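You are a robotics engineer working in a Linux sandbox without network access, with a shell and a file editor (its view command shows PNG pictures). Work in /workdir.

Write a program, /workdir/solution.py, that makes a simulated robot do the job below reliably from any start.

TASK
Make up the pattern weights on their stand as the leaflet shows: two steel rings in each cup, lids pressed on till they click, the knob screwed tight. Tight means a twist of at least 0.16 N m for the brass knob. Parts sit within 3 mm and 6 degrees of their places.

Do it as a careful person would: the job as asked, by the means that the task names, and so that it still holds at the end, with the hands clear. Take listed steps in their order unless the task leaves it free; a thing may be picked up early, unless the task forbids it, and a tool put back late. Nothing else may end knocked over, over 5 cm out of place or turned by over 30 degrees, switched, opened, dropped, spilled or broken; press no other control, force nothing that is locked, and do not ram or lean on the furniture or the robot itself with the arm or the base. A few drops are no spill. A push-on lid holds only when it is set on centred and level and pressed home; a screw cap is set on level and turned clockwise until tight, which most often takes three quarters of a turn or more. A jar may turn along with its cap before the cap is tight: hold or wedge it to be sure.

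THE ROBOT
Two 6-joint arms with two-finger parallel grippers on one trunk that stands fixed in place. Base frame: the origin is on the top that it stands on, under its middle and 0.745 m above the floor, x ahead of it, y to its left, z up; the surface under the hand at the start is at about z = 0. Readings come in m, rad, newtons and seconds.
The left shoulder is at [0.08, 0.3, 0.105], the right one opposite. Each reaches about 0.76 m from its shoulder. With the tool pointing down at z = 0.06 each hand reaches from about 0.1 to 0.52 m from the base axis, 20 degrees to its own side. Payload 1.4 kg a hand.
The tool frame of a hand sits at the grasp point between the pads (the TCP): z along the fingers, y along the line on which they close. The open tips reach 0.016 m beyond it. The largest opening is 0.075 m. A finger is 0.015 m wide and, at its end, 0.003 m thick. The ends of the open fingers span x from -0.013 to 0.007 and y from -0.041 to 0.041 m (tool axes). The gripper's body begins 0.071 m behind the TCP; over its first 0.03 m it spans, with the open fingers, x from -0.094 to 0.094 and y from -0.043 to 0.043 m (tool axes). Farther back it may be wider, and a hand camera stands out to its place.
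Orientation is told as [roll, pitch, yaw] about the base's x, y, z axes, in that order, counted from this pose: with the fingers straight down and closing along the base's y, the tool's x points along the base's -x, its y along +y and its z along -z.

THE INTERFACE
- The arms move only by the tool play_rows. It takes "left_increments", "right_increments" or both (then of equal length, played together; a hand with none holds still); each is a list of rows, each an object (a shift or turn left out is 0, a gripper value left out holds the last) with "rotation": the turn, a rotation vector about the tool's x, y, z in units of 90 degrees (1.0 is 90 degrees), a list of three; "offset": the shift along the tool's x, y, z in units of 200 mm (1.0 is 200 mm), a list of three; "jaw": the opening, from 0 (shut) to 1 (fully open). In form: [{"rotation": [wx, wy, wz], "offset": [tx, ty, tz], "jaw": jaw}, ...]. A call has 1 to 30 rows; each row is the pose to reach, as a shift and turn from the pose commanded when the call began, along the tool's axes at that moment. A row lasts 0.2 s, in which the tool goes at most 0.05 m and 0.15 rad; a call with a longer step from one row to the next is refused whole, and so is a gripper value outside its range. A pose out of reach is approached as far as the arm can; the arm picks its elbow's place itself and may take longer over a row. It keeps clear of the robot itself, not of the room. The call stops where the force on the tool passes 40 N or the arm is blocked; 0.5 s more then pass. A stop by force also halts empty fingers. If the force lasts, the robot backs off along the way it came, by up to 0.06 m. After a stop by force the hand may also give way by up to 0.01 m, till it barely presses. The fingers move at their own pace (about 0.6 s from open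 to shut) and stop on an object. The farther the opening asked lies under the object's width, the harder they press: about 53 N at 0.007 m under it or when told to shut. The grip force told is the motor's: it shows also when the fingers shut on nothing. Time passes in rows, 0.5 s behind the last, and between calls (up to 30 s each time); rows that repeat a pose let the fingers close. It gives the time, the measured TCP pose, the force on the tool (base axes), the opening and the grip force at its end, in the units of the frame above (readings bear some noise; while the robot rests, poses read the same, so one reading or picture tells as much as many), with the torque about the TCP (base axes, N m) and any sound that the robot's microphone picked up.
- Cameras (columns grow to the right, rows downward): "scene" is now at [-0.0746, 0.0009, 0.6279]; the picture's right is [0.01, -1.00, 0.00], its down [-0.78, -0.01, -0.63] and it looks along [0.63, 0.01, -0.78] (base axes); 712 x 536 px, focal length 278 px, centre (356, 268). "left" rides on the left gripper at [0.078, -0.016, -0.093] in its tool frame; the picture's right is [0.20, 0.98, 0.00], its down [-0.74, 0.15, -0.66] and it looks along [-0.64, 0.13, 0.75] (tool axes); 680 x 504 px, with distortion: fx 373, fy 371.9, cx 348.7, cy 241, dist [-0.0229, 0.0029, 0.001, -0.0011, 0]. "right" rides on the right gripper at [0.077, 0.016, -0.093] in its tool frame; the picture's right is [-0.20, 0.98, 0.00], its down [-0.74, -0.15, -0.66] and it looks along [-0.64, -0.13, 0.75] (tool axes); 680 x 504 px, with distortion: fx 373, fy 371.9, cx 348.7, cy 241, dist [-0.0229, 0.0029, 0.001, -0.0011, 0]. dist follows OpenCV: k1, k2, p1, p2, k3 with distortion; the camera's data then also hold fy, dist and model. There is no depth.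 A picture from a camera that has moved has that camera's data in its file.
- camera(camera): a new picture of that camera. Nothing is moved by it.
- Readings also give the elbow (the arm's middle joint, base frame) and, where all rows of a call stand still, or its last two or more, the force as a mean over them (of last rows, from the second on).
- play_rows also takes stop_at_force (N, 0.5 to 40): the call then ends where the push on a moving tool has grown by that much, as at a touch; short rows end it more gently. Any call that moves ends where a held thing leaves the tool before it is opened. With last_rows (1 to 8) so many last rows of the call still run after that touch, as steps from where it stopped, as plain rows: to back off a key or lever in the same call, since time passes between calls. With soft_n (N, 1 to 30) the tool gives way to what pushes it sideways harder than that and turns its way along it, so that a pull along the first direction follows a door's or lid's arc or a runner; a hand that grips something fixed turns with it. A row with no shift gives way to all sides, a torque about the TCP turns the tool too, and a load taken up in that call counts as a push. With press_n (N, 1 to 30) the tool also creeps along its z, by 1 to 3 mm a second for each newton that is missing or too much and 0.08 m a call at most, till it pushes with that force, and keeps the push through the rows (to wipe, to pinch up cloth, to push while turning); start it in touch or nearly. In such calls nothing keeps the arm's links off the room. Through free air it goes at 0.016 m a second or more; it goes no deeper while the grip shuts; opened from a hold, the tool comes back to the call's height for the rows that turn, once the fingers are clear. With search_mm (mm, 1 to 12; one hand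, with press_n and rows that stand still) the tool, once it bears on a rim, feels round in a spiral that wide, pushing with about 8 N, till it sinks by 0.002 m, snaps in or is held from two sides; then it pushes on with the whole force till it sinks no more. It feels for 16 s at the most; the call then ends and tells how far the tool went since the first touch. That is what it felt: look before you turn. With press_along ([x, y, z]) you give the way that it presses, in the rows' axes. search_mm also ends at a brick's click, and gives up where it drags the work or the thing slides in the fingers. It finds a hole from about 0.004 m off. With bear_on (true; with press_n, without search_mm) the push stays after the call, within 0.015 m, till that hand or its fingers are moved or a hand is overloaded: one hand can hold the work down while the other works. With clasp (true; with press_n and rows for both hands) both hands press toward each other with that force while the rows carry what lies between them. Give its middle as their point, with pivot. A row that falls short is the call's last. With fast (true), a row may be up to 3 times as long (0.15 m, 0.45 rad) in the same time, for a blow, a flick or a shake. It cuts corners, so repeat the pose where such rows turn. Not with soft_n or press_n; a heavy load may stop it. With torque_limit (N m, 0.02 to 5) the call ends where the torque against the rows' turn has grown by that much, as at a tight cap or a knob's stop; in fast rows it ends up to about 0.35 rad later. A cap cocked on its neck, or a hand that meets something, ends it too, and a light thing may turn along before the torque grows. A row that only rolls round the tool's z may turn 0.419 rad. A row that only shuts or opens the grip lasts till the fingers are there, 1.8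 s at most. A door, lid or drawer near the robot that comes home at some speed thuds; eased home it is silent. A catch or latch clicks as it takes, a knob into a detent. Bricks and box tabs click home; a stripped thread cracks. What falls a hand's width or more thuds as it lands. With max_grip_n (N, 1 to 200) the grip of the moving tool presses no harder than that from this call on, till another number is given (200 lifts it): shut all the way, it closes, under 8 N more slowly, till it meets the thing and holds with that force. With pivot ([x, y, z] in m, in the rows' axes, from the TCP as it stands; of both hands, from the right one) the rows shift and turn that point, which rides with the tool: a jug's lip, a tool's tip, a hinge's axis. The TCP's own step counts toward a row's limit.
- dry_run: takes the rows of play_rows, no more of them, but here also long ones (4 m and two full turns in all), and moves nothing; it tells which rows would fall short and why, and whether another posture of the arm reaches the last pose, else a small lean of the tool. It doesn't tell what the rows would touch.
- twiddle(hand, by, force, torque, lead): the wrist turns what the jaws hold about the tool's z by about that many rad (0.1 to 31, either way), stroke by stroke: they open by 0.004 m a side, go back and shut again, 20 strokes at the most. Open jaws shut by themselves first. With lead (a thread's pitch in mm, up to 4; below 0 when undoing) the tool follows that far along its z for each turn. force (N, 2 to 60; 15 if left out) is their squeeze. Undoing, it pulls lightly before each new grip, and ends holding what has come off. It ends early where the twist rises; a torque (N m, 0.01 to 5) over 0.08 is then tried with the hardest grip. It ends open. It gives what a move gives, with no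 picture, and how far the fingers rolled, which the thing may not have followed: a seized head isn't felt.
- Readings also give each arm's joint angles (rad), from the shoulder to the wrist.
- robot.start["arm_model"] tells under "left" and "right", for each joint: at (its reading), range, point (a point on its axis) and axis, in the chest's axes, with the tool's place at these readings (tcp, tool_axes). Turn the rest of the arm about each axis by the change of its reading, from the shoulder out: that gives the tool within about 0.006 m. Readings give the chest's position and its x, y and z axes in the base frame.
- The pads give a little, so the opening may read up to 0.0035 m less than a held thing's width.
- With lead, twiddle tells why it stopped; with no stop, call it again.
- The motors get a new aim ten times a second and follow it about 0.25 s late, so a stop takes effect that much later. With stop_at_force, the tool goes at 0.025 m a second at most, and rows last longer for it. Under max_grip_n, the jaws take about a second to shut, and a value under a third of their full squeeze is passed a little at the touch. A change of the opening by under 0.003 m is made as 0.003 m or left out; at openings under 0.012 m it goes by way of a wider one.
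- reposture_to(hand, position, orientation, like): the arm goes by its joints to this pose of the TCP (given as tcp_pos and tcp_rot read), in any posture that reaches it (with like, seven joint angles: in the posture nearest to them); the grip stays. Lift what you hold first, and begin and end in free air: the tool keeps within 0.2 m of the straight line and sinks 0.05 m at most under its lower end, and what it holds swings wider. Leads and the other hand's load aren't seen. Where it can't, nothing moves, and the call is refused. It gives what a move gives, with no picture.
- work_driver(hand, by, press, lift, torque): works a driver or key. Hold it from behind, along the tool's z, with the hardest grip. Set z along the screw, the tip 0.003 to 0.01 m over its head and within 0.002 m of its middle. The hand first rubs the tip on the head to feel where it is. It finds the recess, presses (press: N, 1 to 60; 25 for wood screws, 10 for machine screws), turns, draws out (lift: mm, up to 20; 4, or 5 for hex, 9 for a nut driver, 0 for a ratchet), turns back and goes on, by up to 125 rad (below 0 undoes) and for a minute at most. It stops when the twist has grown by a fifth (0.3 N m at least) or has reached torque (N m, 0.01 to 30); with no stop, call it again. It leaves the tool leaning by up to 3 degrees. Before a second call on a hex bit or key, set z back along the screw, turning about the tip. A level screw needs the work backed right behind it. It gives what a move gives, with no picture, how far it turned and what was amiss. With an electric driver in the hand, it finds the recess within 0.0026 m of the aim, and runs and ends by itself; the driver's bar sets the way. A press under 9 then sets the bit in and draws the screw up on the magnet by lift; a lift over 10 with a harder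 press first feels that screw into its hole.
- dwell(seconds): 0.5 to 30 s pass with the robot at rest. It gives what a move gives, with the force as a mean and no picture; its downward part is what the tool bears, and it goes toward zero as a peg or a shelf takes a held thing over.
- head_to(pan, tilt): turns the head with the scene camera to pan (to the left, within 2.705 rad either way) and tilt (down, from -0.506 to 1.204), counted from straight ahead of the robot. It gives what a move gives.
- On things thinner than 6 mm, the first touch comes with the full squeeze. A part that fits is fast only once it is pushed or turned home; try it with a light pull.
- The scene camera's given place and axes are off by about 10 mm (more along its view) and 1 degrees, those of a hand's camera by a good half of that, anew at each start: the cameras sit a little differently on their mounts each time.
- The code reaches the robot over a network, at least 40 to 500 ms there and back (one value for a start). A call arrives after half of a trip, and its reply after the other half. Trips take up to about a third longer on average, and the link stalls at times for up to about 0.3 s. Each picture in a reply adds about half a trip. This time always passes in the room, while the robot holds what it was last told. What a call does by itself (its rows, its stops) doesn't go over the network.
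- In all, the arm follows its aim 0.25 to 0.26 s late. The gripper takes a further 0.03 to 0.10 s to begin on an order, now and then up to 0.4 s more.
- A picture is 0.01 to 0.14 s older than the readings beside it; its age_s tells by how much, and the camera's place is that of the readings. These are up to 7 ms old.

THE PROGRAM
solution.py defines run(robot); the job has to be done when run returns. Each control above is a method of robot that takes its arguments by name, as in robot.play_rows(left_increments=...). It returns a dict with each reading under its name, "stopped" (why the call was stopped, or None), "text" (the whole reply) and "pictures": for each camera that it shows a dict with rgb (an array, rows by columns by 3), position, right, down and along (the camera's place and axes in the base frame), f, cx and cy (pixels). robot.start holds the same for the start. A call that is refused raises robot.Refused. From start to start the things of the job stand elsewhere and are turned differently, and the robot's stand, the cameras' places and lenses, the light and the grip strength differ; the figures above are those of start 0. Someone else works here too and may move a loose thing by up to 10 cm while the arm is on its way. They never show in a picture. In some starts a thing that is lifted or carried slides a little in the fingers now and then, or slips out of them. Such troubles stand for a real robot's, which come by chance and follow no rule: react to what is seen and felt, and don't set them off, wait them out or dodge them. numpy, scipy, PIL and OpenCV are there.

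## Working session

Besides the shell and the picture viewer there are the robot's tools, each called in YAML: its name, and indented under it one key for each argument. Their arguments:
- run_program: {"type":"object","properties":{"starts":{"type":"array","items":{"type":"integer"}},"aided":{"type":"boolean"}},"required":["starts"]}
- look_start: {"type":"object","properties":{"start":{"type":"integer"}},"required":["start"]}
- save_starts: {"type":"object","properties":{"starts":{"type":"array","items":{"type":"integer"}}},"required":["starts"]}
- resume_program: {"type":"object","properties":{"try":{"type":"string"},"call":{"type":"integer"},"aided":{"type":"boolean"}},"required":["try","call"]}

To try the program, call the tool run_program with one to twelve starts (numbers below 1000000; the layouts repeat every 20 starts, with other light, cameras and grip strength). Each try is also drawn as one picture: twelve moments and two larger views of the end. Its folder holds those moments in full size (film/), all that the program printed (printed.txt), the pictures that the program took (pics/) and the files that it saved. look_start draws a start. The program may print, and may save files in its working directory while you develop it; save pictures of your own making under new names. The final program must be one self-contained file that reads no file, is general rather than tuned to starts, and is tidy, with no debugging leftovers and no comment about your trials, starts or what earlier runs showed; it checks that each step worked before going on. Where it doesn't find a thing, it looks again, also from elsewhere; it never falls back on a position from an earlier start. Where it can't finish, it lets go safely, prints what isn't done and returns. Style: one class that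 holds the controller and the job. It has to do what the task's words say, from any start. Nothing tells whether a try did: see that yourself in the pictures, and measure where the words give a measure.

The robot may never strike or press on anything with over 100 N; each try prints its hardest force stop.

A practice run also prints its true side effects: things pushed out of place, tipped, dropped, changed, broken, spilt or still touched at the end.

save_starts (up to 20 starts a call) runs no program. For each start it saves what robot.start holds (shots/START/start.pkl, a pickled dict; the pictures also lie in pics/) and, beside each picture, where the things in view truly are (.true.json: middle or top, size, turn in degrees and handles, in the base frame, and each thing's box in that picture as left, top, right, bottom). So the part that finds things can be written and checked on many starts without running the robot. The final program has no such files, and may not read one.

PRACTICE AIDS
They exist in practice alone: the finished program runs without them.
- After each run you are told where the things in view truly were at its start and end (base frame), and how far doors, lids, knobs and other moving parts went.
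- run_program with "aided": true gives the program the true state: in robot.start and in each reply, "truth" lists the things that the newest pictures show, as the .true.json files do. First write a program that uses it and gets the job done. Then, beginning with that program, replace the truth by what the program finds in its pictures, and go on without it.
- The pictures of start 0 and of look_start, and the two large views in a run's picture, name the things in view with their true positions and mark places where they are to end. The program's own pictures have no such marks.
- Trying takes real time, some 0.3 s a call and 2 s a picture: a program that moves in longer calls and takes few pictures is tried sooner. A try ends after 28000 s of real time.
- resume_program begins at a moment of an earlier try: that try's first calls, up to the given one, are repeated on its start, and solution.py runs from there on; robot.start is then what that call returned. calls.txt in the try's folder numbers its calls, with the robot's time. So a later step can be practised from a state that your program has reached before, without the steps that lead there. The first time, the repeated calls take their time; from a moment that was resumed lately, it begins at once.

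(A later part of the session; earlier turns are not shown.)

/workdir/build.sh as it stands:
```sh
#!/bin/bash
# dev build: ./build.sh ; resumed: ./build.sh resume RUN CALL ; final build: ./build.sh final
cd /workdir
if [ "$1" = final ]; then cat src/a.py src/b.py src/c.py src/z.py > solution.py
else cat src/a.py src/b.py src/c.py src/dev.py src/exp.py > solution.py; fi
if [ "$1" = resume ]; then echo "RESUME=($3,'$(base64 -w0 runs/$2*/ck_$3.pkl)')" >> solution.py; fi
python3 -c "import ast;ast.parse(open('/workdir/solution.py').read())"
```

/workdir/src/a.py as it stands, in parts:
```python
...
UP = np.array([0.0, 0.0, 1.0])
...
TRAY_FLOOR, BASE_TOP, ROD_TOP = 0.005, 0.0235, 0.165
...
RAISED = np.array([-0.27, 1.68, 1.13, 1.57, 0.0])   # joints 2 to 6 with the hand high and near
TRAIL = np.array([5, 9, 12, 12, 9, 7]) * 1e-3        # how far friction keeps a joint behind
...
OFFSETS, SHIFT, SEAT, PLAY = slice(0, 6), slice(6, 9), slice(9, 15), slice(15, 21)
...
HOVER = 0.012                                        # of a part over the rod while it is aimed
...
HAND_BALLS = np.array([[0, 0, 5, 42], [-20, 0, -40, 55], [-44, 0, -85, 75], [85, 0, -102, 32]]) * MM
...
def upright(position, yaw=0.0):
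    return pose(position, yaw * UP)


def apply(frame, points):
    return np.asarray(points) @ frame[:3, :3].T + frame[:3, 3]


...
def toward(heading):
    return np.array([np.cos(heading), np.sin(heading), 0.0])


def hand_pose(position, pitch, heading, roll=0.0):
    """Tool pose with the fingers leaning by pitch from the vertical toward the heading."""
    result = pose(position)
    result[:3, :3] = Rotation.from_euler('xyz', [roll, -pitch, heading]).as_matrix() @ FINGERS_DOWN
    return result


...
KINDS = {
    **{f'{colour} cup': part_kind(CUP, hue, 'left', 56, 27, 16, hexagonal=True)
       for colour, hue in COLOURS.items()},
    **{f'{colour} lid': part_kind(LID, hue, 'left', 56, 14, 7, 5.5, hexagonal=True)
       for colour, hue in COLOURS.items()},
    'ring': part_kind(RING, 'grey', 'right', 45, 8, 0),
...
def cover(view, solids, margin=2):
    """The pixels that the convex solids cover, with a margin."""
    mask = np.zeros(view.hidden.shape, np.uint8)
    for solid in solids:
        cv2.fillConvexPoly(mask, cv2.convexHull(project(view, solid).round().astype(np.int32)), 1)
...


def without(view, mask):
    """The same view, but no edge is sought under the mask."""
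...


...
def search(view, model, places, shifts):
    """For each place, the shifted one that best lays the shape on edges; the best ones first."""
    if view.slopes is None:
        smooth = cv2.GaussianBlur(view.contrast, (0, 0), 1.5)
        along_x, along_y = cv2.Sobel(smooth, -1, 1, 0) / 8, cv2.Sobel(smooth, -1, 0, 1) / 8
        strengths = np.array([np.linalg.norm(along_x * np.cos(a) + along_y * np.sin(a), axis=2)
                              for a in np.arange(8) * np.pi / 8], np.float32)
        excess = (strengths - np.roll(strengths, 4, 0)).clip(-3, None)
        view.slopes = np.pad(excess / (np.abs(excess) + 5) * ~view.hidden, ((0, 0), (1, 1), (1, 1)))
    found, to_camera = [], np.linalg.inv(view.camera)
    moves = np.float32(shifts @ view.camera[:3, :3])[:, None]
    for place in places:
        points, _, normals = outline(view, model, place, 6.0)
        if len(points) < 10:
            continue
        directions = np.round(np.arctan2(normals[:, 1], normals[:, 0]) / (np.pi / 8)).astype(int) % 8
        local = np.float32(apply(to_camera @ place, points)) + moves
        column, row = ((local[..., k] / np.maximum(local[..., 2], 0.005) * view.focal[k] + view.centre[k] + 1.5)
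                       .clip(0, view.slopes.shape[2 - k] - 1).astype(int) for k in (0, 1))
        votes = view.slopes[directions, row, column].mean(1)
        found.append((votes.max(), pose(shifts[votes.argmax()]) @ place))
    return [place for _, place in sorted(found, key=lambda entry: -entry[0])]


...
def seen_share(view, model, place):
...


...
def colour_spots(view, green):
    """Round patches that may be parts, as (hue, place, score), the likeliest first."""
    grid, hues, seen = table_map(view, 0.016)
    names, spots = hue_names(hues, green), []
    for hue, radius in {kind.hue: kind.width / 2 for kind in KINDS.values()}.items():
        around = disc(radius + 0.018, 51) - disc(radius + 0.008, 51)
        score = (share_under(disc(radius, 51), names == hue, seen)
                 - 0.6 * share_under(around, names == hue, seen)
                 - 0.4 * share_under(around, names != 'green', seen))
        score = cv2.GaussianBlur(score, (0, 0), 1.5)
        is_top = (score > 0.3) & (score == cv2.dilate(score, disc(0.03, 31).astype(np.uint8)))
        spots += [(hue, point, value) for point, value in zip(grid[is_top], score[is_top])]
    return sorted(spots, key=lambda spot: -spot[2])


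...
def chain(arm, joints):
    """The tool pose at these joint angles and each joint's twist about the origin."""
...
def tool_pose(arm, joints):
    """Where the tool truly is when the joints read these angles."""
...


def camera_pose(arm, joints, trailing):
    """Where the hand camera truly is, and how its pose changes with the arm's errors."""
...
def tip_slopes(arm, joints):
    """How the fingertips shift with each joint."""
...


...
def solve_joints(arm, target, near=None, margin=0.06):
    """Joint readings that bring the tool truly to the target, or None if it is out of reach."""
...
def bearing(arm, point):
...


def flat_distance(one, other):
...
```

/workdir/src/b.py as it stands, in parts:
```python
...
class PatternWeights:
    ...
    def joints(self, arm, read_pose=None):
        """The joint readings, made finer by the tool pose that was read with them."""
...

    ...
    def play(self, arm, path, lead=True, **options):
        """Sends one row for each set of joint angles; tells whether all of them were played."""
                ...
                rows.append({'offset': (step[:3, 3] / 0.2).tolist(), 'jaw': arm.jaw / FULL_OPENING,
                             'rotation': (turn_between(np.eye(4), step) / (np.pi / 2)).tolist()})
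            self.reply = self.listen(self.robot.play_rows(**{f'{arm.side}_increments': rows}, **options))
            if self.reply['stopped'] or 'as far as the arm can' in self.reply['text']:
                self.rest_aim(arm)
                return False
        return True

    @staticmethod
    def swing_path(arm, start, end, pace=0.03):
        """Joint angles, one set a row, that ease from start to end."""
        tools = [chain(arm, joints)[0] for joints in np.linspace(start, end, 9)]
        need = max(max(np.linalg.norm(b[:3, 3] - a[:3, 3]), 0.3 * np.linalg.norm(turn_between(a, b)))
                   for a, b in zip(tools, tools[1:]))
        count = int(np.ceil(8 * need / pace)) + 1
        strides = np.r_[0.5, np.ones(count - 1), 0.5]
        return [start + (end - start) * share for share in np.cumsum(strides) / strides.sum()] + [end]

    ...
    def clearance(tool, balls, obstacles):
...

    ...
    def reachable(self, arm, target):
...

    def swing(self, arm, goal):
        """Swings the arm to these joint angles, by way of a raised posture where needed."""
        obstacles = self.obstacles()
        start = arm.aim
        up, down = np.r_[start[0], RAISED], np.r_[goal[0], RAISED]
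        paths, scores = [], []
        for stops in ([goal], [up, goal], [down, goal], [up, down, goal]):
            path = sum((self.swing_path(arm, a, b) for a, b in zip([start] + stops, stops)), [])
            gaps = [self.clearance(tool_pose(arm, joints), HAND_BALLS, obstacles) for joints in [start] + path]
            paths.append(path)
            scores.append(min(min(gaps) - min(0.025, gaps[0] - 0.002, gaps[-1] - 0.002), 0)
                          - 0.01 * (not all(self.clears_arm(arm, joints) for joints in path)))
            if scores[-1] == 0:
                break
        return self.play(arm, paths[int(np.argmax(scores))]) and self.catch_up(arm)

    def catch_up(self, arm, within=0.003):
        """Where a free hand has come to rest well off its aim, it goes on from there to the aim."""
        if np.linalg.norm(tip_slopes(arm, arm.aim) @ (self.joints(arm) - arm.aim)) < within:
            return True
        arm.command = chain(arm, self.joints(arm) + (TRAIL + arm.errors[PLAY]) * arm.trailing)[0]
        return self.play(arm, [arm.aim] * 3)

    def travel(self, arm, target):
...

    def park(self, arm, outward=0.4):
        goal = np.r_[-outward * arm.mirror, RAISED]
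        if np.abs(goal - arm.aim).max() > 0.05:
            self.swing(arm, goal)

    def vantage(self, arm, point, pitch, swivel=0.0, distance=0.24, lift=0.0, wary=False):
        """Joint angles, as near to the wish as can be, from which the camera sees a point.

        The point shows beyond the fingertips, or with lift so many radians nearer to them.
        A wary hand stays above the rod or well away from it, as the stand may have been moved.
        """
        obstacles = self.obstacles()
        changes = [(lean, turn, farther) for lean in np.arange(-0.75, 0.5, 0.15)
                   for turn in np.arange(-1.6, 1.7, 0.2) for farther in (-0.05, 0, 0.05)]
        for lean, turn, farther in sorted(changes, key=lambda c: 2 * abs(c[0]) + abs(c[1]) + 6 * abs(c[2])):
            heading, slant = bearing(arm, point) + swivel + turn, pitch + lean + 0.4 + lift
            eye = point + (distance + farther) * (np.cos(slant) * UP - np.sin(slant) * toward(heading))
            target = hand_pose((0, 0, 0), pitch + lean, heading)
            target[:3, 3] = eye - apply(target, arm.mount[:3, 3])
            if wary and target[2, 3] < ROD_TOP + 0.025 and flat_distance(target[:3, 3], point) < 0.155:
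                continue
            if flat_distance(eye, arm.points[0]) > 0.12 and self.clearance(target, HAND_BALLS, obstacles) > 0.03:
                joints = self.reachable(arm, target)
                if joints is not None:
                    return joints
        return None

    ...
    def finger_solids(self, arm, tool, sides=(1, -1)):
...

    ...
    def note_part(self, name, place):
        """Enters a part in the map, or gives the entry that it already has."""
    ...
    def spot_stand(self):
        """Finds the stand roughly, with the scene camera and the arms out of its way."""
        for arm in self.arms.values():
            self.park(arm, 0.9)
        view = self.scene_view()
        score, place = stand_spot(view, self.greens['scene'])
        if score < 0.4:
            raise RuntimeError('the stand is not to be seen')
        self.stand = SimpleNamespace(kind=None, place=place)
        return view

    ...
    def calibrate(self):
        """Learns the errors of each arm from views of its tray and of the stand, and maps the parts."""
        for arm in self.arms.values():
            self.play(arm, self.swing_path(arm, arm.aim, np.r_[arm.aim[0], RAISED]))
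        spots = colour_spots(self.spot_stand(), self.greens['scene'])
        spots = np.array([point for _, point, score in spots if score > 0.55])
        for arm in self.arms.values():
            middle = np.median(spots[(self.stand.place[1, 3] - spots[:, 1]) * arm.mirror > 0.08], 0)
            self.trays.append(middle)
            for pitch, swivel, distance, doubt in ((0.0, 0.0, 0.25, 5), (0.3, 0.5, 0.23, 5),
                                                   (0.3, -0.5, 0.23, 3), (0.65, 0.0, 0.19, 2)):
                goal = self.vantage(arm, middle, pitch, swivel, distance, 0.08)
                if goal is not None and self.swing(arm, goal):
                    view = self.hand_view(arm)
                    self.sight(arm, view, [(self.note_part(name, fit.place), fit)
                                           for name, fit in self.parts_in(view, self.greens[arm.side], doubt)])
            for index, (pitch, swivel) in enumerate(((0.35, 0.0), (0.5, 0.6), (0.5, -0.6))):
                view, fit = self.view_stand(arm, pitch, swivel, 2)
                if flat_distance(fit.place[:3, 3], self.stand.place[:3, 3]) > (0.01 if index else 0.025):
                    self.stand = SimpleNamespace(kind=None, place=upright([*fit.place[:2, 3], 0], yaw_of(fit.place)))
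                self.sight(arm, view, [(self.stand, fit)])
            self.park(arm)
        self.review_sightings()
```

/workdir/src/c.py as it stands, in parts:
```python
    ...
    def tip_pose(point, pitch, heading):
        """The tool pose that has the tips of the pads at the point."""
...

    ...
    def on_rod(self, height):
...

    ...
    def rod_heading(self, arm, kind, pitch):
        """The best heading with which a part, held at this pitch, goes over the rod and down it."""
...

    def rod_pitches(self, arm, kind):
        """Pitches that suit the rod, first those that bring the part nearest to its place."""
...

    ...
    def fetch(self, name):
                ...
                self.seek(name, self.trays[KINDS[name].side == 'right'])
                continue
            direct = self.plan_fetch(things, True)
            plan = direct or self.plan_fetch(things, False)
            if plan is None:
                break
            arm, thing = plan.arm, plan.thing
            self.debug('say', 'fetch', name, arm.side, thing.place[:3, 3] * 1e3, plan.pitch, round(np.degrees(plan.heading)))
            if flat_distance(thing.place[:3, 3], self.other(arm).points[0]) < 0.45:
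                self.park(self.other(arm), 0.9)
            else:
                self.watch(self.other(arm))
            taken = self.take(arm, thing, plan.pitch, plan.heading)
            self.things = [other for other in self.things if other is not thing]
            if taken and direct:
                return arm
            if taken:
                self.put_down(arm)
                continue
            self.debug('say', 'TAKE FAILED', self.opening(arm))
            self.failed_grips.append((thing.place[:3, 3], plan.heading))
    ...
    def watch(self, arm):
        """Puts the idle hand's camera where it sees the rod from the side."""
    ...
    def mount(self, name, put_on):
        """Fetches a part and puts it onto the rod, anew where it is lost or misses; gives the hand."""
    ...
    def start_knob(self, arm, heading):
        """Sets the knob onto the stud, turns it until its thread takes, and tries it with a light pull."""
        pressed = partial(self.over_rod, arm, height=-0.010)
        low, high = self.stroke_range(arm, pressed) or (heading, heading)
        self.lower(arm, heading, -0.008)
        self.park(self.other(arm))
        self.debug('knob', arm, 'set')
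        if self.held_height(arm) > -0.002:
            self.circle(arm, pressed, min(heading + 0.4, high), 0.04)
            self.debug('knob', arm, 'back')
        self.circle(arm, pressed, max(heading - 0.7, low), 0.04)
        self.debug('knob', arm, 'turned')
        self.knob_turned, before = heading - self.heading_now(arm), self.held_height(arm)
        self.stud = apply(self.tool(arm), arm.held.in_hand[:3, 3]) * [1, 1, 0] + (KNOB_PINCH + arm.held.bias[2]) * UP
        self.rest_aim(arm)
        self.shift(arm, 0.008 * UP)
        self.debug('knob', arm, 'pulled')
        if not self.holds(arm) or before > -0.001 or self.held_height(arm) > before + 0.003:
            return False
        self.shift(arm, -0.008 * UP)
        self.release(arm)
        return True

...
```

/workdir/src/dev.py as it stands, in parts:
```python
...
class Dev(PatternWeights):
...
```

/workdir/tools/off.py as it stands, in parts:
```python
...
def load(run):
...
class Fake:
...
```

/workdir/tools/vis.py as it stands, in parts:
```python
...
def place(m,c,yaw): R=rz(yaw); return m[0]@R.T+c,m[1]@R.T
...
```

```bash
cd /workdir && cat src/dev.py src/exp.py src/z.py tools/off.py
```

```text
import pickle, time, traceback, os, base64, copy
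RESUME=None
np.set_printoptions(suppress=True, precision=1, linewidth=200)
NAMES={'cup':'weight cup','lid':'weight lid','ring':'steel ring','pincushion':'ring pincushion','knob':'brass knob'}
class Spy:
    def __init__(s,robot):
        s.robot=robot;s.start=robot.start;s.Refused=robot.Refused;s.n=0;s.log=[];s.truth=robot.start.get('truth',[]);s.f=open('log.txt','w');s.last=robot.start;s.truths=list(s.truth)
    def say(s,*a):
        print(f'[{s.n}]',*a,file=s.f,flush=True)
    def __getattr__(s,k):
        def call(**kw):
            r=getattr(s.robot,k)(**kw);s.n+=1
            if 'truth' in r: s.truth=r['truth'];s.truths+=r['truth']*bool(r.get('pictures'))
            if k=='camera': s.log.append((s.n,k,kw,r,s.last,copy.deepcopy({h:(a.trailing,a.held) for h,a in s.j.arms.items()})))
            elif k!='dry_run':
                s.last=r
                ex=[l for l in r['text'].split('\n') if not l.startswith(('left','right','time','chest','head','stopped','stops so')) or 'reach' in l]
                if ex or r['stopped']: s.say('  !',k,{a:b for a,b in kw.items() if 'incre' not in a},r['stopped'],ex)
            return r
        return call
def overlay(view,fits,name,image=None):
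    im=cv2.resize((view.image if image is None else image).astype(np.uint8)[:,:,::-1],None,fx=2,fy=2,interpolation=cv2.INTER_CUBIC)
    for fit in fits:
        for m in fit.matches:
            if m.view.camera is view.camera:
                for u,w in zip(project(view,apply(fit.place,m.points)),m.weights):
                    cv2.circle(im,tuple((u*2+.5).round().astype(int).tolist()),1,(0,255,0) if w>.3 else (0,0,255),-1)
    cv2.imwrite(name,im[::-1,::-1])
class Dev(PatternWeights):
    def say(s,*a): s.robot.say(*a)
    def find_mount(s,arm,view):
        f=super().find_mount(arm,view);s.say('mount',arm.side,'%.2f'%f.quality,arm.errors[9:]*1e3);return f
    def parts_in(s,view,green,doubt=1.0):
        r=super().parts_in(view,green,doubt);s.say(' parts',' '.join('%s:%.2f'%(n,f.quality) for n,f in r));return r
    def fit_stand(s,view,*a,**k):
        f=super().fit_stand(view,*a,**k);s.say(' stand q %.2f n %d'%(f.quality,f.count),(f.place[:3,3]-s.stand.place[:3,3])*1e3);return f
    def sight(s,arm,view,fits):
        overlay(view,[f for t,f in fits],f'o{s.robot.n:03d}.jpg');super().sight(arm,view,fits)
        s.say('sight',arm.side,len(s.sightings[-1].pairs),'deg',np.degrees(arm.errors[:6]),'mm',arm.errors[6:9]*1e3,'jit',s.sightings[-1].jitter*1e3)
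    def true_of(s,name,p,pool=None):
        c=[t for t in (s.robot.truths[::-1] if pool is None else pool) if t['name']==NAMES.get(name.split()[-1],name)]
        return min(c,key=lambda t:round(np.linalg.norm(np.array(t['centre'][:2])-p[:2])/.03)) if c else None
    def report(s):
        for t in s.things+[s.stand]:
            n=getattr(t,'name','weight stand');q=s.true_of(n,t.place[:3,3])
            s.say('  map',n,t.place[:2,3]*1e3,*((((t.place[:2,3]-q['centre'][:2])*1e3),'%.1f'%np.degrees(wrap(yaw_of(t.place)-np.radians(q['yaw']),SIXTH))) if q else ()))
    def checkpoint(s,label=''):
        pickle.dump({k:([] if k=='sightings' else v) for k,v in s.__dict__.items() if k not in('robot','reply')},open(f'ck_{s.robot.n}.pkl','wb'));s.say('checkpoint',label,s.reply['time'])
    def tr(s,name,p=None):
        q=s.true_of(name,s.stand.place[:3,3] if p is None else p,s.robot.truth);return (np.array(q['centre'])*1e3,q['yaw'],q['tilt']) if q else None
    def stack(s):
        return [(t['name'].split()[-1],*(np.array(t['centre'])*1e3).round().astype(int).tolist(),t['yaw'],t['tilt']) for t in sorted(s.robot.truth,key=lambda t:t['centre'][2]*('stand' not in t['name'])) if flat_distance(t['centre'],s.stand.place[:3,3])<.02]
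def run(robot):
    spy=Spy(robot);t0=time.time()
    if RESUME:
        j=Dev.__new__(Dev);j.__dict__.update(pickle.loads(base64.b64decode(RESUME[1])));j.robot=spy;j.reply=robot.start;spy.n=RESUME[0]
    else: j=Dev(spy)
    spy.j=j
    for t in j.things: t.kind=KINDS[t.name]
    try: experiment(j)
    except Exception:
        spy.say(traceback.format_exc());print(traceback.format_exc()[-600:])
    spy.say('end',spy.last['time'],time.time()-t0)
    pickle.dump((robot.start,spy.log),open('log.pkl','wb'))
def _debug(s,what,*a):
    if what=='miss':
        view,part,stand=a;eye=s.arms['left' if flat_distance(view.camera[:3,3],s.tool(s.arms['left'])[:3,3])<.135 and np.abs(view.joints-s.joints(s.arms['left'])).max()<.05 else 'right'];overlay(view,[part,stand],f'o{s.robot.n:03d}{eye.side[0]}.jpg')
        s.say('  view',eye.side,'q %.2f/%d %.2f/%d'%(part.quality,part.count,stand.quality,stand.count),'d',(part.place[:3,3]-apply(stand.place,ROD_TOP*UP))*1e3,'stand',(stand.place-s.stand.place)[:3,3]*1e3,'tilt %.1f'%np.degrees(tilt_of(part.place)))
    if what=='hover':
        view,thing,fit=a;overlay(view,[fit],f'o{s.robot.n:03d}.jpg');s.say('  hover',thing.name,'q %.2f'%fit.quality,(fit.place-thing.place)[:3,3]*1e3,'blend',(blend((thing.place[:3,3],MAP_CERTAINTY),sighted(view,fit.place[:3,3]))-thing.place[:3,3])*1e3)
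    if what=='grip':
        arm,thing,T=a;h=yaw_of(T)+np.pi;s.say('  grip lag (fwd,left,up)',(s.tool(arm)-T)[:3,3]@upright(UP,h)[:3,:3]*1e3,'tip z %.1f'%(apply(s.tool(arm),FINGERTIP)[2]*1e3),s.reply[arm.side+'_force'])
    if what=='inspect':
        arm,view,fit,h=a;overlay(view,[fit],f'o{s.robot.n:03d}i.jpg');s.say('  inspect q %.2f/%d'%(fit.quality,fit.count),(fit.place[:3,3]-s.on_rod(h))*1e3,'yaw %.1f tilt %.1f'%(np.degrees(wrap(yaw_of(fit.place)-yaw_of(s.stand.place),SIXTH)),np.degrees(tilt_of(fit.place))),s.stack()[:1],s.stack()[-3:])
    if what=='say': s.say('  ',*a)
    if what=='knob':
        arm,tag=a;T=s.tool(arm);s.say('  ',tag,'h %.1f'%np.degrees(s.heading_now(arm)),'tip',(apply(T,FINGERTIP)-s.on_rod(0))*1e3,'hh %.1f'%(s.held_height(arm)*1e3) if arm.held else '','Tz',s.reply[arm.side+'_torque'][2],'o',s.opening(arm),' '.join('%s%d:%d'%(t[0][0],t[3],t[4]) for t in s.stack() if t[0] not in('ring','lid')))
    if what=='press': s.say('  press',a[0].side,*a[1:])
    if what=='aim':
        arm,miss,part=a;s.say('  aim',miss*1e3,'bias',arm.held.bias*1e3,'in_hand',arm.held.in_hand[:3,3]*1e3,'true',s.stack()[:1],s.stack()[-1:])
    if what=='lower':
        arm,ok,T=a;s.say('  lower',ok,'lag',(s.tool(arm)-T)[:3,3]*1e3,'tip z %.1f'%(apply(s.tool(arm),FINGERTIP)[2]*1e3),s.reply[arm.side+'_force'])
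Dev.debug=_debug
Dev.trays=[np.array([.3,.3,0]),np.array([.3,-.3,0])];Dev.failed_grips=[];Dev.cup_turn=0.;Dev.open_lids=0
def _calibrate(s):
    if s.stand: return
    PatternWeights.calibrate(s);s.report();s.checkpoint('calibrated')
Dev.calibrate=_calibrate
def _settle(s,arm,T,*a):
    n=s.robot.n;r=PatternWeights.settle(s,arm,T,*a);s.say('  settle',s.robot.n-n,(s.tool(arm)-T)[:3,3]*1e3);return r
Dev.settle=_settle
Dev.fit_stand=PatternWeights.fit_stand
def _play(s,arm,path,*a,**k):
    try: r=PatternWeights.play(s,arm,path,*a,**k)
    except s.robot.Refused:
        s.say('REFUSED',arm.side,'joints',s.joints(arm)*100,'path',path[0]*100,path[-1]*100,'\n'+''.join(traceback.format_stack()[-5:-1]));raise
    off=s.joints(arm)-path[-1];f=max(np.linalg.norm(s.reply[h+'_force']) for h in s.arms)
    if np.abs(off).max()>.06 or VERBOSE: s.say('  ~play',arm.side,len(path),'from',path[0]*100,'to',path[-1]*100,'off',off*100)
    if f>9: s.say('  ~force',arm.side,s.reply['left_force'],s.reply['right_force'],traceback.extract_stack()[-2].name,traceback.extract_stack()[-3].name)
    return r
Dev.play=_play
VERBOSE=False
def experiment(j):
    if RESUME and not hasattr(j,'done'): j.done=STEPS[:-1]
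    j.do_job()


def run(robot):
    PatternWeights(robot).do_job()
import sys,pickle,glob,os,time; sys.path.insert(0,'/workdir')
import importlib,solution
from solution import *
def load(run):
    d=glob.glob(f'/workdir/runs/{run}*')[0];st,log=pickle.load(open(d+'/log.pkl','rb'));return d,st,log
class Fake:
    def __init__(s,st): s.start=st;s.Refused=Exception;s.n=0;s.truths=list(st.get('truth',[]));s.truth=s.truths;s.quiet=False
    def say(s,*a):
        if not s.quiet: print(f'[{s.n}]',*a)
    def camera(s,camera): return s.entry[3]
    def at(s,j,e):
        s.entry=e;s.n=e[0];j.reply=e[4];s.truth=e[3].get('truth',[]);s.truths+=s.truth
        if len(e)>5:
            for k,(t,h) in e[5].items(): j.arms[k].trailing=t;j.arms[k].held=h
        return e[2]['camera']
def restore(run,ck,ckrun=None):
    d,st,log=load(run);f=Fake(st);j=Dev.__new__(Dev)
    j.__dict__.update(pickle.load(open(glob.glob(f'/workdir/runs/{ckrun or run}*')[0]+f'/ck_{ck}.pkl','rb')));j.robot=f;j.reply=st
    return j,f,{e[0]:e for e in log}
```

```bash
cd /workdir && cp -r src src_bak_2 && python3 - <<'E'
import re
a=open('src/a.py').read();b=open('src/b.py').read();c=open('src/c.py').read()
def sub(s,old,new,n=1):
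    assert s.count(old)>=1,old
    return s.replace(old,new) if n==0 else s.replace(old,new,n)
# D
a=sub(a,"if len(points) < 10:","if len(points) < 6:")
# E: non-max suppression
a=sub(a,"""        spots += [(hue, point, value) for point, value in zip(grid[is_top], score[is_top])]
""","""        for point, value in zip(grid[is_top], score[is_top]):
            if all(other != hue or flat_distance(point, near) > 0.03 for other, near, _ in spots):
                spots.append((hue, point, value))
""")
# A
b=sub(b,'''    @staticmethod
    def clears_arm(arm, joints):''','''    def hand_gap(self, arm, tool):
        """The room, as seen from above, between this hand at a pose and the other hand."""
        other = self.other(arm)
        ours, theirs = (apply(frame, HAND_BALLS[:, :3]) for frame in (tool, tool_pose(other, other.aim)))
        return (flat_distance(ours[:, None], theirs) - HAND_BALLS[:, 3:] - HAND_BALLS[:, 3]).min()

    @staticmethod
    def clears_arm(arm, joints):''')
b=sub(b,'''            gaps = [self.clearance(tool_pose(arm, joints), HAND_BALLS, obstacles) for joints in [start] + path]
            paths.append(path)
            scores.append(min(min(gaps) - min(0.025, gaps[0] - 0.002, gaps[-1] - 0.002), 0)
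                          - 0.01 * (not all(self.clears_arm(arm, joints) for joints in path)))
''','''            tools = [tool_pose(arm, joints) for joints in [start] + path]
            gaps = np.array([(self.clearance(tool, HAND_BALLS, obstacles), self.hand_gap(arm, tool)) for tool in tools])
            wanted = np.minimum(0.025, gaps[[0, -1]].min(0) - 0.002)
            paths.append(path)
            scores.append(np.minimum(gaps.min(0) - wanted, 0).sum()
                          - 0.01 * (not all(self.clears_arm(arm, joints) for joints in path)))
''')
b=sub(b,'''        if np.linalg.norm(tip_slopes(arm, arm.aim) @ (self.joints(arm) - arm.aim)) < within:
            return True
        arm.command = chain(arm, self.joints(arm) + (TRAIL + arm.errors[PLAY]) * arm.trailing)[0]
        return self.play(arm, [arm.aim] * 3)
''','''        here, goal = self.joints(arm), arm.aim
        if np.linalg.norm(tip_slopes(arm, goal) @ (here - goal)) < within:
            return True
        arm.aim, arm.command = here, chain(arm, here + (TRAIL + arm.errors[PLAY]) * arm.trailing)[0]
        return self.play(arm, self.swing_path(arm, here, goal))
''')
b=sub(b,'''    def park(self, arm, outward=0.4):
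        goal = np.r_[-outward * arm.mirror, RAISED]''','''    def park(self, arm):
        goal = np.r_[-0.9 * arm.mirror, RAISED]''')
b=sub(b,'''            if flat_distance(eye, arm.points[0]) > 0.12 and self.clearance(target, HAND_BALLS, obstacles) > 0.03:
''','''            if (flat_distance(eye, arm.points[0]) > 0.12 and self.hand_gap(arm, target) > 0.035
                    and self.clearance(target, HAND_BALLS, obstacles) > 0.03):
''')
b=sub(b,"self.park(arm, 0.9)","self.park(arm)",0)
c=sub(c,"self.park(arm, 0.9)","self.park(arm)",0)
c=sub(c,'''            if flat_distance(thing.place[:3, 3], self.other(arm).points[0]) < 0.45:
                self.park(self.other(arm), 0.9)
            else:
                self.watch(self.other(arm))
''','''            self.park(self.other(arm))
''')
open('src/a.py','w').write(a);open('src/b.py','w').write(b);open('src/c.py','w').write(c)
E
./build.sh; ls shots | head -3; ls shots/0 shots/0/pics; python3 -c "
import json;d=json.load(open('shots/6/pics/000_scene.true.json'));
for t in (d if isinstance(d,list) else d['things']): print({k:v for k,v in t.items() if k in('name','centre','yaw','size','top')})"; nproc; free -g
```

```text
0
1
10
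shots/0:
pics
start.pkl

shots/0/pics:
000_left.json
000_left.png
000_left.true.json
000_right.json
000_right.png
000_right.true.json
000_scene.json
000_scene.png
000_scene.true.json
{'name': 'weight stand', 'centre': [0.248, -0.024, 0.083], 'size': [0.19, 0.13, 0.165], 'yaw': -94.0}
{'name': 'weight cup', 'centre': [0.198, 0.165, 0.018], 'size': [0.056, 0.065, 0.027], 'yaw': -94.0}
{'name': 'steel ring', 'centre': [0.234, -0.193, 0.009], 'size': [0.045, 0.045, 0.008], 'yaw': -99.0}
{'name': 'steel ring', 'centre': [0.328, -0.209, 0.009], 'size': [0.045, 0.045, 0.008], 'yaw': -99.0}
{'name': 'weight cup', 'centre': [0.212, 0.349, 0.018], 'size': [0.056, 0.065, 0.027], 'yaw': -94.0}
{'name': 'steel ring', 'centre': [0.223, -0.264, 0.009], 'size': [0.045, 0.045, 0.008], 'yaw': -99.0}
{'name': 'steel ring', 'centre': [0.317, -0.28, 0.009], 'size': [0.045, 0.045, 0.008], 'yaw': -99.0}
{'name': 'weight cup', 'centre': [0.205, 0.257, 0.018], 'size': [0.056, 0.065, 0.027], 'yaw': -94.0}
{'name': 'steel ring', 'centre': [0.211, -0.335, 0.009], 'size': [0.045, 0.045, 0.008], 'yaw': -99.0}
{'name': 'steel ring', 'centre': [0.305, -0.351, 0.009], 'size': [0.045, 0.045, 0.008], 'yaw': -99.0}
{'name': 'ring pincushion', 'centre': [0.294, -0.419, 0.018], 'size': [0.056, 0.056, 0.025], 'yaw': -99.0}
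{'name': 'weight lid', 'centre': [0.305, 0.249, 0.012], 'size': [0.056, 0.065, 0.014], 'yaw': -94.0}
{'name': 'weight lid', 'centre': [0.298, 0.158, 0.012], 'size': [0.056, 0.065, 0.014], 'yaw': -94.0}
{'name': 'weight lid', 'centre': [0.312, 0.341, 0.012], 'size': [0.056, 0.065, 0.014], 'yaw': -94.0}
{'name': 'ring tray', 'centre': [0.267, -0.305, 0.007], 'size': [0.3, 0.22, 0.013], 'yaw': -99.0}
{'name': 'cup tray', 'centre': [0.255, 0.253, 0.007], 'size': [0.3, 0.22, 0.013], 'yaw': -94.0}
2
               total        used        free      shared  buff/cache   available
Mem:               3           0           3           0           0           3
Swap:              0           0           0
```

```bash
cd /workdir && cat > tools/geo.py <<'E'
import sys,json,pickle;sys.path.insert(0,'/workdir/tools')
from off import *
def layout(n):
    st=pickle.load(open(f'/workdir/shots/{n}/start.pkl','rb'));f=Fake(st);f.quiet=True;j=Dev(f)
    d=json.load(open(f'/workdir/shots/{n}/pics/000_scene.true.json'));d=d if isinstance(d,list) else d['things']
    M={'weight cup':'white cup','weight lid':'white lid','steel ring':'ring','ring pincushion':'pincushion','brass knob':'knob'}
    for t in d:
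        if t['name']=='weight stand': j.stand=SimpleNamespace(kind=None,place=upright([*t['centre'][:2],0],np.radians(t['yaw'])))
        if t['name'] in M: j.note_part(M[t['name']],upright(t['centre'],np.radians(t['yaw'])))
    for a in j.arms.values(): a.aim=np.r_[-0.9*a.mirror,RAISED]
    return j
def fake_view(j,arm,joints):
    v=SimpleNamespace(focal=np.array([373.,372]),centre=np.array([348.7,241]),camera=camera_pose(arm,joints,np.zeros(6))[0],hidden=np.zeros((504,680),bool))
    v=without(v,cover(v,j.finger_solids(arm,tool_pose(arm,joints)),4));v.hidden[415:]=True
    return v
E
cat > /tmp/t1.py <<'E'
import sys;sys.path.insert(0,'/workdir/tools')
from geo import *
for cfg in ([(0,0,.25,.08),(.3,.5,.23,.08),(.3,-.5,.23,.08),(.65,0,.19,.08)],
            [(0,0,.26,.25),(.3,.5,.24,.2),(.3,-.5,.24,.2),(.65,0,.2,.15)],
            [(0,0,.26,.3),(.3,.5,.25,.3),(.3,-.5,.25,.3),(.65,0,.22,.2)]):
  print(cfg)
  for n in (0,2,6,13,17,9,4):
    j=layout(n);out=[]
    for arm in j.arms.values():
        ts=[t for t in j.things if t.kind.side==arm.side];mid=np.median([t.place[:3,3] for t in ts],0)
        cnt=np.zeros(len(ts),int)
        for p,s,d,l in cfg:
            g=j.vantage(arm,mid,p,s,d,l)
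            if g is None: out.append('X');continue
            v=fake_view(j,arm,g);cnt+=[seen_share(v,t.kind.shape,t.place)>.7 for t in ts]
        out.append(''.join(map(str,cnt)))
    print(' ',n,out)
E
python3 /tmp/t1.py
cat > /tmp/t2.py <<'E'
import sys;sys.path.insert(0,'/workdir/tools')
from geo import *
for n in range(20):
    j=layout(n);out=[]
    for name in ('white cup','ring'):
        k=KINDS[name];arm=j.arms[k.side];o=j.other(arm)
        p=j.rod_pitches(arm,k)[0];h=j.rod_heading(arm,k,p)
        T=j.tip_pose(j.on_rod(ROD_TOP+HOVER+k.pinch),p,h);arm.aim=solve_joints(arm,T)
        g=j.vantage(o,j.on_rod(.155),.6,0,.28,.15,wary=True)
        if g is None: out.append('NONE')
        else:
            c=camera_pose(o,g,np.zeros(6))[0][:3,3]-j.on_rod(.165);c2=camera_pose(arm,arm.aim,np.zeros(6))[0][:3,3]-j.on_rod(.165)
            out.append('%s h%4.0f ang %4.0f d %.2f el %2.0f gap %.3f'%(name[:4],np.degrees(h),np.degrees(np.arccos(c[:2]@c2[:2]/np.linalg.norm(c[:2])/np.linalg.norm(c2[:2]))),np.linalg.norm(c),np.degrees(np.arcsin(c[2]/np.linalg.norm(c))),j.hand_gap(o,tool_pose(o,g))))
        arm.aim=np.r_[-0.9*arm.mirror,RAISED]
    print(n,j.stand.place[:2,3]*1e3,*out,sep=' | ')
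E
python3 /tmp/t2.py
```

```text
[(0, 0, 0.25, 0.08), (0.3, 0.5, 0.23, 0.08), (0.3, -0.5, 0.23, 0.08), (0.65, 0, 0.19, 0.08)]
  0 ['144424', '32444423']
  2 ['01424', '43434422']
  6 ['134334', '3244143']
  13 ['01434', '32434432']
  17 ['11433', '22444433']
  9 ['134432', '3144243']
  4 ['034433', '32444423']
[(0, 0, 0.26, 0.25), (0.3, 0.5, 0.24, 0.2), (0.3, -0.5, 0.24, 0.2), (0.65, 0, 0.2, 0.15)]
  0 ['344134', '41434424']
  2 ['13433', '33324413']
  6 ['224244', '3244243']
  13 ['14434', '31334423']
  17 ['34402', '23224444']
  9 ['344424', '3144443']
  4 ['334134', '41334434']
[(0, 0, 0.26, 0.3), (0.3, 0.5, 0.25, 0.3), (0.3, -0.5, 0.25, 0.3), (0.65, 0, 0.22, 0.2)]
  0 ['424124', '31324413']
  2 ['34422', '31144423']
  6 ['313234', '3234344']
  13 ['24433', '31244423']
  17 ['44402', '24224422']
  9 ['333424', '3234444']
  4 ['434213', '31234413']
0 | [395.  78.] | whit h  -9 ang   62 d 0.33 el 23 gap 0.039 | ring h  48 ang   86 d 0.28 el 14 gap 0.037
1 | [356. -32.] | whit h -49 ang   95 d 0.28 el 14 gap 0.044 | ring h  42 ang   83 d 0.33 el 23 gap 0.055
2 | [324.  78.] | whit h -52 ang  100 d 0.33 el 23 gap 0.067 | ring h  55 ang  111 d 0.28 el 14 gap 0.053
3 | [288. -18.] | whit h -62 ang  129 d 0.28 el 22 gap 0.037 | ring h  51 ang   87 d 0.28 el 14 gap 0.038
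4 | [359.  72.] | whit h -58 ang  102 d 0.33 el 23 gap 0.068 | ring h  51 ang  104 d 0.28 el 14 gap 0.049
5 | [387.  86.] | whit h -45 ang   88 d 0.33 el 23 gap 0.058 | ring h  50 ang   87 d 0.28 el 14 gap 0.038
6 | [248. -24.] | whit h -61 ang  132 d 0.28 el 22 gap 0.038 | ring h  56 ang  131 d 0.28 el 22 gap 0.038
7 | [360.  -6.] | whit h -51 ang   88 d 0.28 el 14 gap 0.039 | ring h  44 ang   83 d 0.28 el 14 gap 0.035
8 | [388.  19.] | whit h -12 ang   60 d 0.33 el 23 gap 0.038 | ring h  44 ang   78 d 0.33 el 23 gap 0.051
9 | [340. -34.] | whit h -64 ang  123 d 0.28 el 22 gap 0.035 | ring h  44 ang   86 d 0.33 el 23 gap 0.058
10 | [333.  73.] | whit h -59 ang  106 d 0.33 el 23 gap 0.070 | ring h  54 ang  109 d 0.28 el 14 gap 0.052
11 | [351. -41.] | whit h -57 ang  103 d 0.28 el 14 gap 0.048 | ring h  42 ang   84 d 0.33 el 23 gap 0.056
12 | [338. 108.] | whit h -57 ang  106 d 0.33 el 23 gap 0.070 | ring h  56 ang  106 d 0.28 el 14 gap 0.050
13 | [341. 146.] | whit h  -1 ang   63 d 0.33 el 23 gap 0.040 | NONE
14 | [328. -24.] | whit h -41 ang   91 d 0.28 el 14 gap 0.041 | ring h  46 ang   89 d 0.28 el 14 gap 0.039
15 | [378.  81.] | whit h -60 ang  103 d 0.33 el 23 gap 0.069 | ring h  50 ang   89 d 0.28 el 14 gap 0.039
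16 | [392. -48.] | whit h -59 ang   89 d 0.28 el 14 gap 0.039 | ring h  37 ang   76 d 0.33 el 23 gap 0.050
17 | [338.  38.] | whit h -67 ang  110 d 0.33 el 23 gap 0.073 | ring h  51 ang  110 d 0.28 el 14 gap 0.052
18 | [389.  74.] | whit h -20 ang   61 d 0.33 el 23 gap 0.039 | ring h  49 ang   88 d 0.28 el 14 gap 0.038
19 | [383. -30.] | whit h -20 ang   64 d 0.33 el 23 gap 0.041 | ring h  40 ang   78 d 0.33 el 23 gap 0.052
```

```bash
cd /workdir && cat > /tmp/t3.py <<'E'
import sys;sys.path.insert(0,'/workdir/tools')
from geo import *
import itertools
def cands(j,arm,point,pitch,distance,lift):
    obstacles=j.obstacles();res=[]
    for lean,turn,farther in itertools.product(np.arange(-0.75, 0.7, 0.15),np.arange(-1.6, 1.7, 0.2),(-.05,0,.05,.1)):
        heading, slant = bearing(arm, point) + turn, pitch + lean + 0.4 + lift
        eye = point + (distance + farther) * (np.cos(slant) * UP - np.sin(slant) * toward(heading))
        target = hand_pose((0, 0, 0), pitch + lean, heading);target[:3, 3] = eye - apply(target, arm.mount[:3, 3])
        if flat_distance(eye, arm.points[0]) > 0.12 and j.clearance(target, HAND_BALLS, obstacles) > 0.03 and j.reachable(arm,target) is not None:
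            res.append((j.hand_gap(arm,target),lean,turn,farther,target[2,3],flat_distance(target[:3,3],point)))
    return sorted(res,reverse=True)
j=layout(13);k=KINDS['ring'];arm=j.arms['right'];o=j.other(arm)
p=j.rod_pitches(arm,k)[0];h=j.rod_heading(arm,k,p)
T=j.tip_pose(j.on_rod(ROD_TOP+HOVER+k.pinch),p,h);arm.aim=solve_joints(arm,T)
np.set_printoptions(precision=3)
print(np.array(cands(j,o,j.on_rod(.155),.6,.28,.15))[:14])
E
python3 /tmp/t3.py
```

```text
[[ 0.027  0.6   -0.8   -0.05   0.152  0.112]
 [ 0.026  0.45  -0.8   -0.05   0.169  0.112]
 [ 0.025  0.    -0.4    0.     0.236  0.14 ]
 [ 0.024  0.3   -0.8   -0.05   0.185  0.108]
 [ 0.022  0.6   -0.6   -0.05   0.152  0.112]
 [ 0.022  0.45  -0.6   -0.05   0.169  0.112]
 [ 0.019  0.3   -0.6   -0.05   0.185  0.108]
 [ 0.017  0.6   -0.4   -0.05   0.152  0.112]
 [ 0.016  0.45  -0.4   -0.05   0.169  0.112]
 [ 0.013  0.3   -0.4   -0.05   0.185  0.108]
 [ 0.013  0.15  -0.8   -0.05   0.201  0.103]
 [ 0.008  0.15  -0.6   -0.05   0.201  0.103]
 [ 0.002  0.15  -0.4   -0.05   0.201  0.103]
 [-0.007  0.     0.4    0.     0.236  0.14 ]]
```

```bash
cd /workdir && cat > /tmp/t4.py <<'E'
import sys;sys.path.insert(0,'/workdir/tools')
from geo import *
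import itertools
def best(j,arm,point,pitch,distance,lift):
    obstacles=j.obstacles();res=[]
    for lean,turn,farther in itertools.product(np.arange(-0.75, 0.5, 0.15),np.arange(-1.6, 1.7, 0.2),(-.05,0,.05)):
        heading, slant = bearing(arm, point) + turn, pitch + lean + 0.4 + lift
        eye = point + (distance + farther) * (np.cos(slant) * UP - np.sin(slant) * toward(heading))
        target = hand_pose((0, 0, 0), pitch + lean, heading);target[:3, 3] = eye - apply(target, arm.mount[:3, 3])
        if flat_distance(eye, arm.points[0]) > 0.12 and j.clearance(target, HAND_BALLS, obstacles) > 0.03: res.append((j.hand_gap(arm,target),len(res),target))
    for g,_,t in sorted(res,reverse=True):
        if g<0: break
        if j.reachable(arm,t) is not None: return g
    return -.009
j=layout(13);j.things=[]
print('y ->',np.arange(-.08,.19,.04)*100)
for x in np.arange(.16,.52,.04):
    row=[]
    for y in np.arange(-.08,.19,.04):
        j.stand.place=upright([x,y,0],np.radians(-94));s=''
        for name in ('white cup','ring'):
            k=KINDS[name];arm=j.arms[k.side];o=j.other(arm)
            ps=j.rod_pitches(arm,k)
            if not ps: s+='  -';continue
            p=ps[0];h=j.rod_heading(arm,k,p)
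            T=j.tip_pose(j.on_rod(ROD_TOP+HOVER+k.pinch),p,h);arm.aim=solve_joints(arm,T)
            s+='%3.0f'%(1e3*best(j,o,j.on_rod(.155),.6,.28,.15));arm.aim=np.r_[-0.9*arm.mirror,RAISED]
        row.append(s)
    print('%.2f'%x,*row,sep=' |',flush=True)
E
time python3 /tmp/t4.py; grep -l "" runs/*/printed.txt | head -0; grep -h -i "moved\|someone" runs/*/printed.txt runs/*/calls.txt 2>/dev/null | sort | uniq -c | head
```

```text
y -> [-8. -4.  0.  4.  8. 12. 16.]
0.16 |  -127 |  -127 |  - 28 |  - 28 |  - -9 |  - -9 |  - -9
0.20 |  -127 | 28127 | 77 77 |127 28 |127 16 |116 -9 |117 -9
0.24 | 27127 | 28127 | 77 77 |127 28 |127 27 |113 -9 |114 -9
0.28 | 28127 | 77126 |125122 |127 77 |127 28 |127 27 |127 13
0.32 | 75126 |121123 |127123 |127117 |127 73 |127 27 |109 23
0.36 |117124 |125124 |126119 |127119 |127111 |127 68 |107 66
0.40 |121120 |123121 |127121 |127115 |127114 |103113 |105104
0.44 |125117 |126118 |127118 |127118 | 99117 |101109 |102108
0.48 |124114 |125115 |126115 |127115 | 97114 | 99113 |100  -
      1 Not done: ring, ring, wooden lid, purple cup, ring, ring, purple lid, pincushion, knob (row 1 steps farther than a row can; nothing moved).
      1 Not done: white cup, ring, ring, white lid, wooden cup, ring, ring, wooden lid, purple cup, ring, ring, purple lid, pincushion, knob (row 1 steps farther than a row can; nothing moved).
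      3 Refused: row 1 steps farther than a row can; nothing moved
      1 The hands could not be cleared (row 1 steps farther than a row can; nothing moved).
real	0m27.446s
user	0m27.421s
sys	0m0.077s
```

```bash
cd /workdir && python3 - <<'E'
a=open('src/a.py').read();b=open('src/b.py').read();c=open('src/c.py').read()
def sub(s,old,new,n=1):
    assert s.count(old)>=1,old
    return s.replace(old,new) if n==0 else s.replace(old,new,n)
b=sub(b,'''        """The room, as seen from above, between this hand at a pose and the other hand."""
        other = self.other(arm)
        ours, theirs = (apply(frame, HAND_BALLS[:, :3]) for frame in (tool, tool_pose(other, other.aim)))
        return (flat_distance(ours[:, None], theirs) - HAND_BALLS[:, 3:] - HAND_BALLS[:, 3]).min()
''','''        """The room between this hand, at a pose, and the other hand with all that is under it."""
        centres = apply(tool_pose(self.other(arm), self.other(arm).aim), HAND_BALLS[:, :3])
        return min(self.clearance(tool, HAND_BALLS, np.array([[x, y, 0, z]])) - radius
                   for (x, y, z), radius in zip(centres, HAND_BALLS[:, 3]))
''')
b=sub(b,'''        changes = [(lean, turn, farther) for lean in np.arange(-0.75, 0.5, 0.15)
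                   for turn in np.arange(-1.6, 1.7, 0.2) for farther in (-0.05, 0, 0.05)]
        for lean, turn, farther in sorted(changes, key=lambda c: 2 * abs(c[0]) + abs(c[1]) + 6 * abs(c[2])):
''','''        changes = sorted(product(np.arange(-0.75, 0.5, 0.15), np.arange(-1.6, 1.7, 0.2), (-0.05, 0, 0.05)),
                         key=lambda change: np.abs(change) @ [2, 1, 6])
        for room, (lean, turn, farther) in product((0.04, 0.026), changes):
''')
b=sub(b,"self.hand_gap(arm, target) > 0.035","self.hand_gap(arm, target) > room")
open('src/a.py','w').write(a);open('src/b.py','w').write(b);open('src/c.py','w').write(c)
g=open('tools/geo.py').read()
g=g.replace("d=json.load(open(f'/workdir/shots/{n}/pics/000_scene.true.json'));d=d if isinstance(d,list) else d['things']","d=sum((json.load(open(f'/workdir/shots/{n}/pics/000_{c}.true.json')) for c in ('scene','left','right')),[])")
open('tools/geo.py','w').write(g)
E
./build.sh; python3 /tmp/t2.py | awk '{print}' | sed -n '1p;4p;7p;13p;14p;20p'
cat > /tmp/t1.py <<'E'
import sys;sys.path.insert(0,'/workdir/tools')
from geo import *
J=[layout(n) for n in range(20)]
print([len(j.things) for j in J])
for cfg in ([(0,0,.25,.08,0),(.3,.5,.23,.08,0),(.3,-.5,.23,.08,0),(.65,0,.19,.08,0)],
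            [(0,0,.26,.2,0),(.3,.5,.23,.12,.06),(.3,-.5,.23,.12,-.06),(.65,0,.2,.08,0)],
            [(0,0,.26,.2,0),(.3,.5,.23,.12,-.06),(.3,-.5,.23,.12,.06),(.65,0,.2,.08,0)],
            [(0,0,.26,.2,0),(.3,.5,.24,.15,.09),(.3,-.5,.24,.15,-.09),(.65,0,.2,.08,0)],
            [(0,0,.26,.2,0),(.3,.4,.24,.15,.05),(.3,-.4,.24,.15,-.05),(.65,0,.22,.08,0)],
            ):
  H=np.zeros(5,int)
  for j in J:
    for arm in j.arms.values():
        ts=[t for t in j.things if t.kind.side==arm.side];mid=np.median([t.place[:3,3] for t in ts],0)
        cnt=np.zeros(len(ts),int)
        for p,s,d,l,y in cfg:
            g=j.vantage(arm,mid+[0,y,0],p,s,d,l)
            if g is None: continue
            v=fake_view(j,arm,g);cnt+=[seen_share(v,t.kind.shape,t.place)>.7 for t in ts]
        H+=np.bincount(cnt,minlength=5)
  print(cfg,H)
E
python3 /tmp/t1.py
```

```text
Traceback (most recent call last):
  File "/tmp/t2.py", line 4, in <module>
    j=layout(n);out=[]
  File "/workdir/tools/geo.py", line 5, in layout
    d=sum((json.load(open(f'/workdir/shots/{n}/pics/000_{c}.true.json')) for c in ('scene','left','right')),[])
TypeError: can only concatenate list (not "dict") to list
Traceback (most recent call last):
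  File "/tmp/t1.py", line 3, in <module>
    J=[layout(n) for n in range(20)]
       ~~~~~~^^^
  File "/workdir/tools/geo.py", line 5, in layout
    d=sum((json.load(open(f'/workdir/shots/{n}/pics/000_{c}.true.json')) for c in ('scene','left','right')),[])
TypeError: can only concatenate list (not "dict") to list
```

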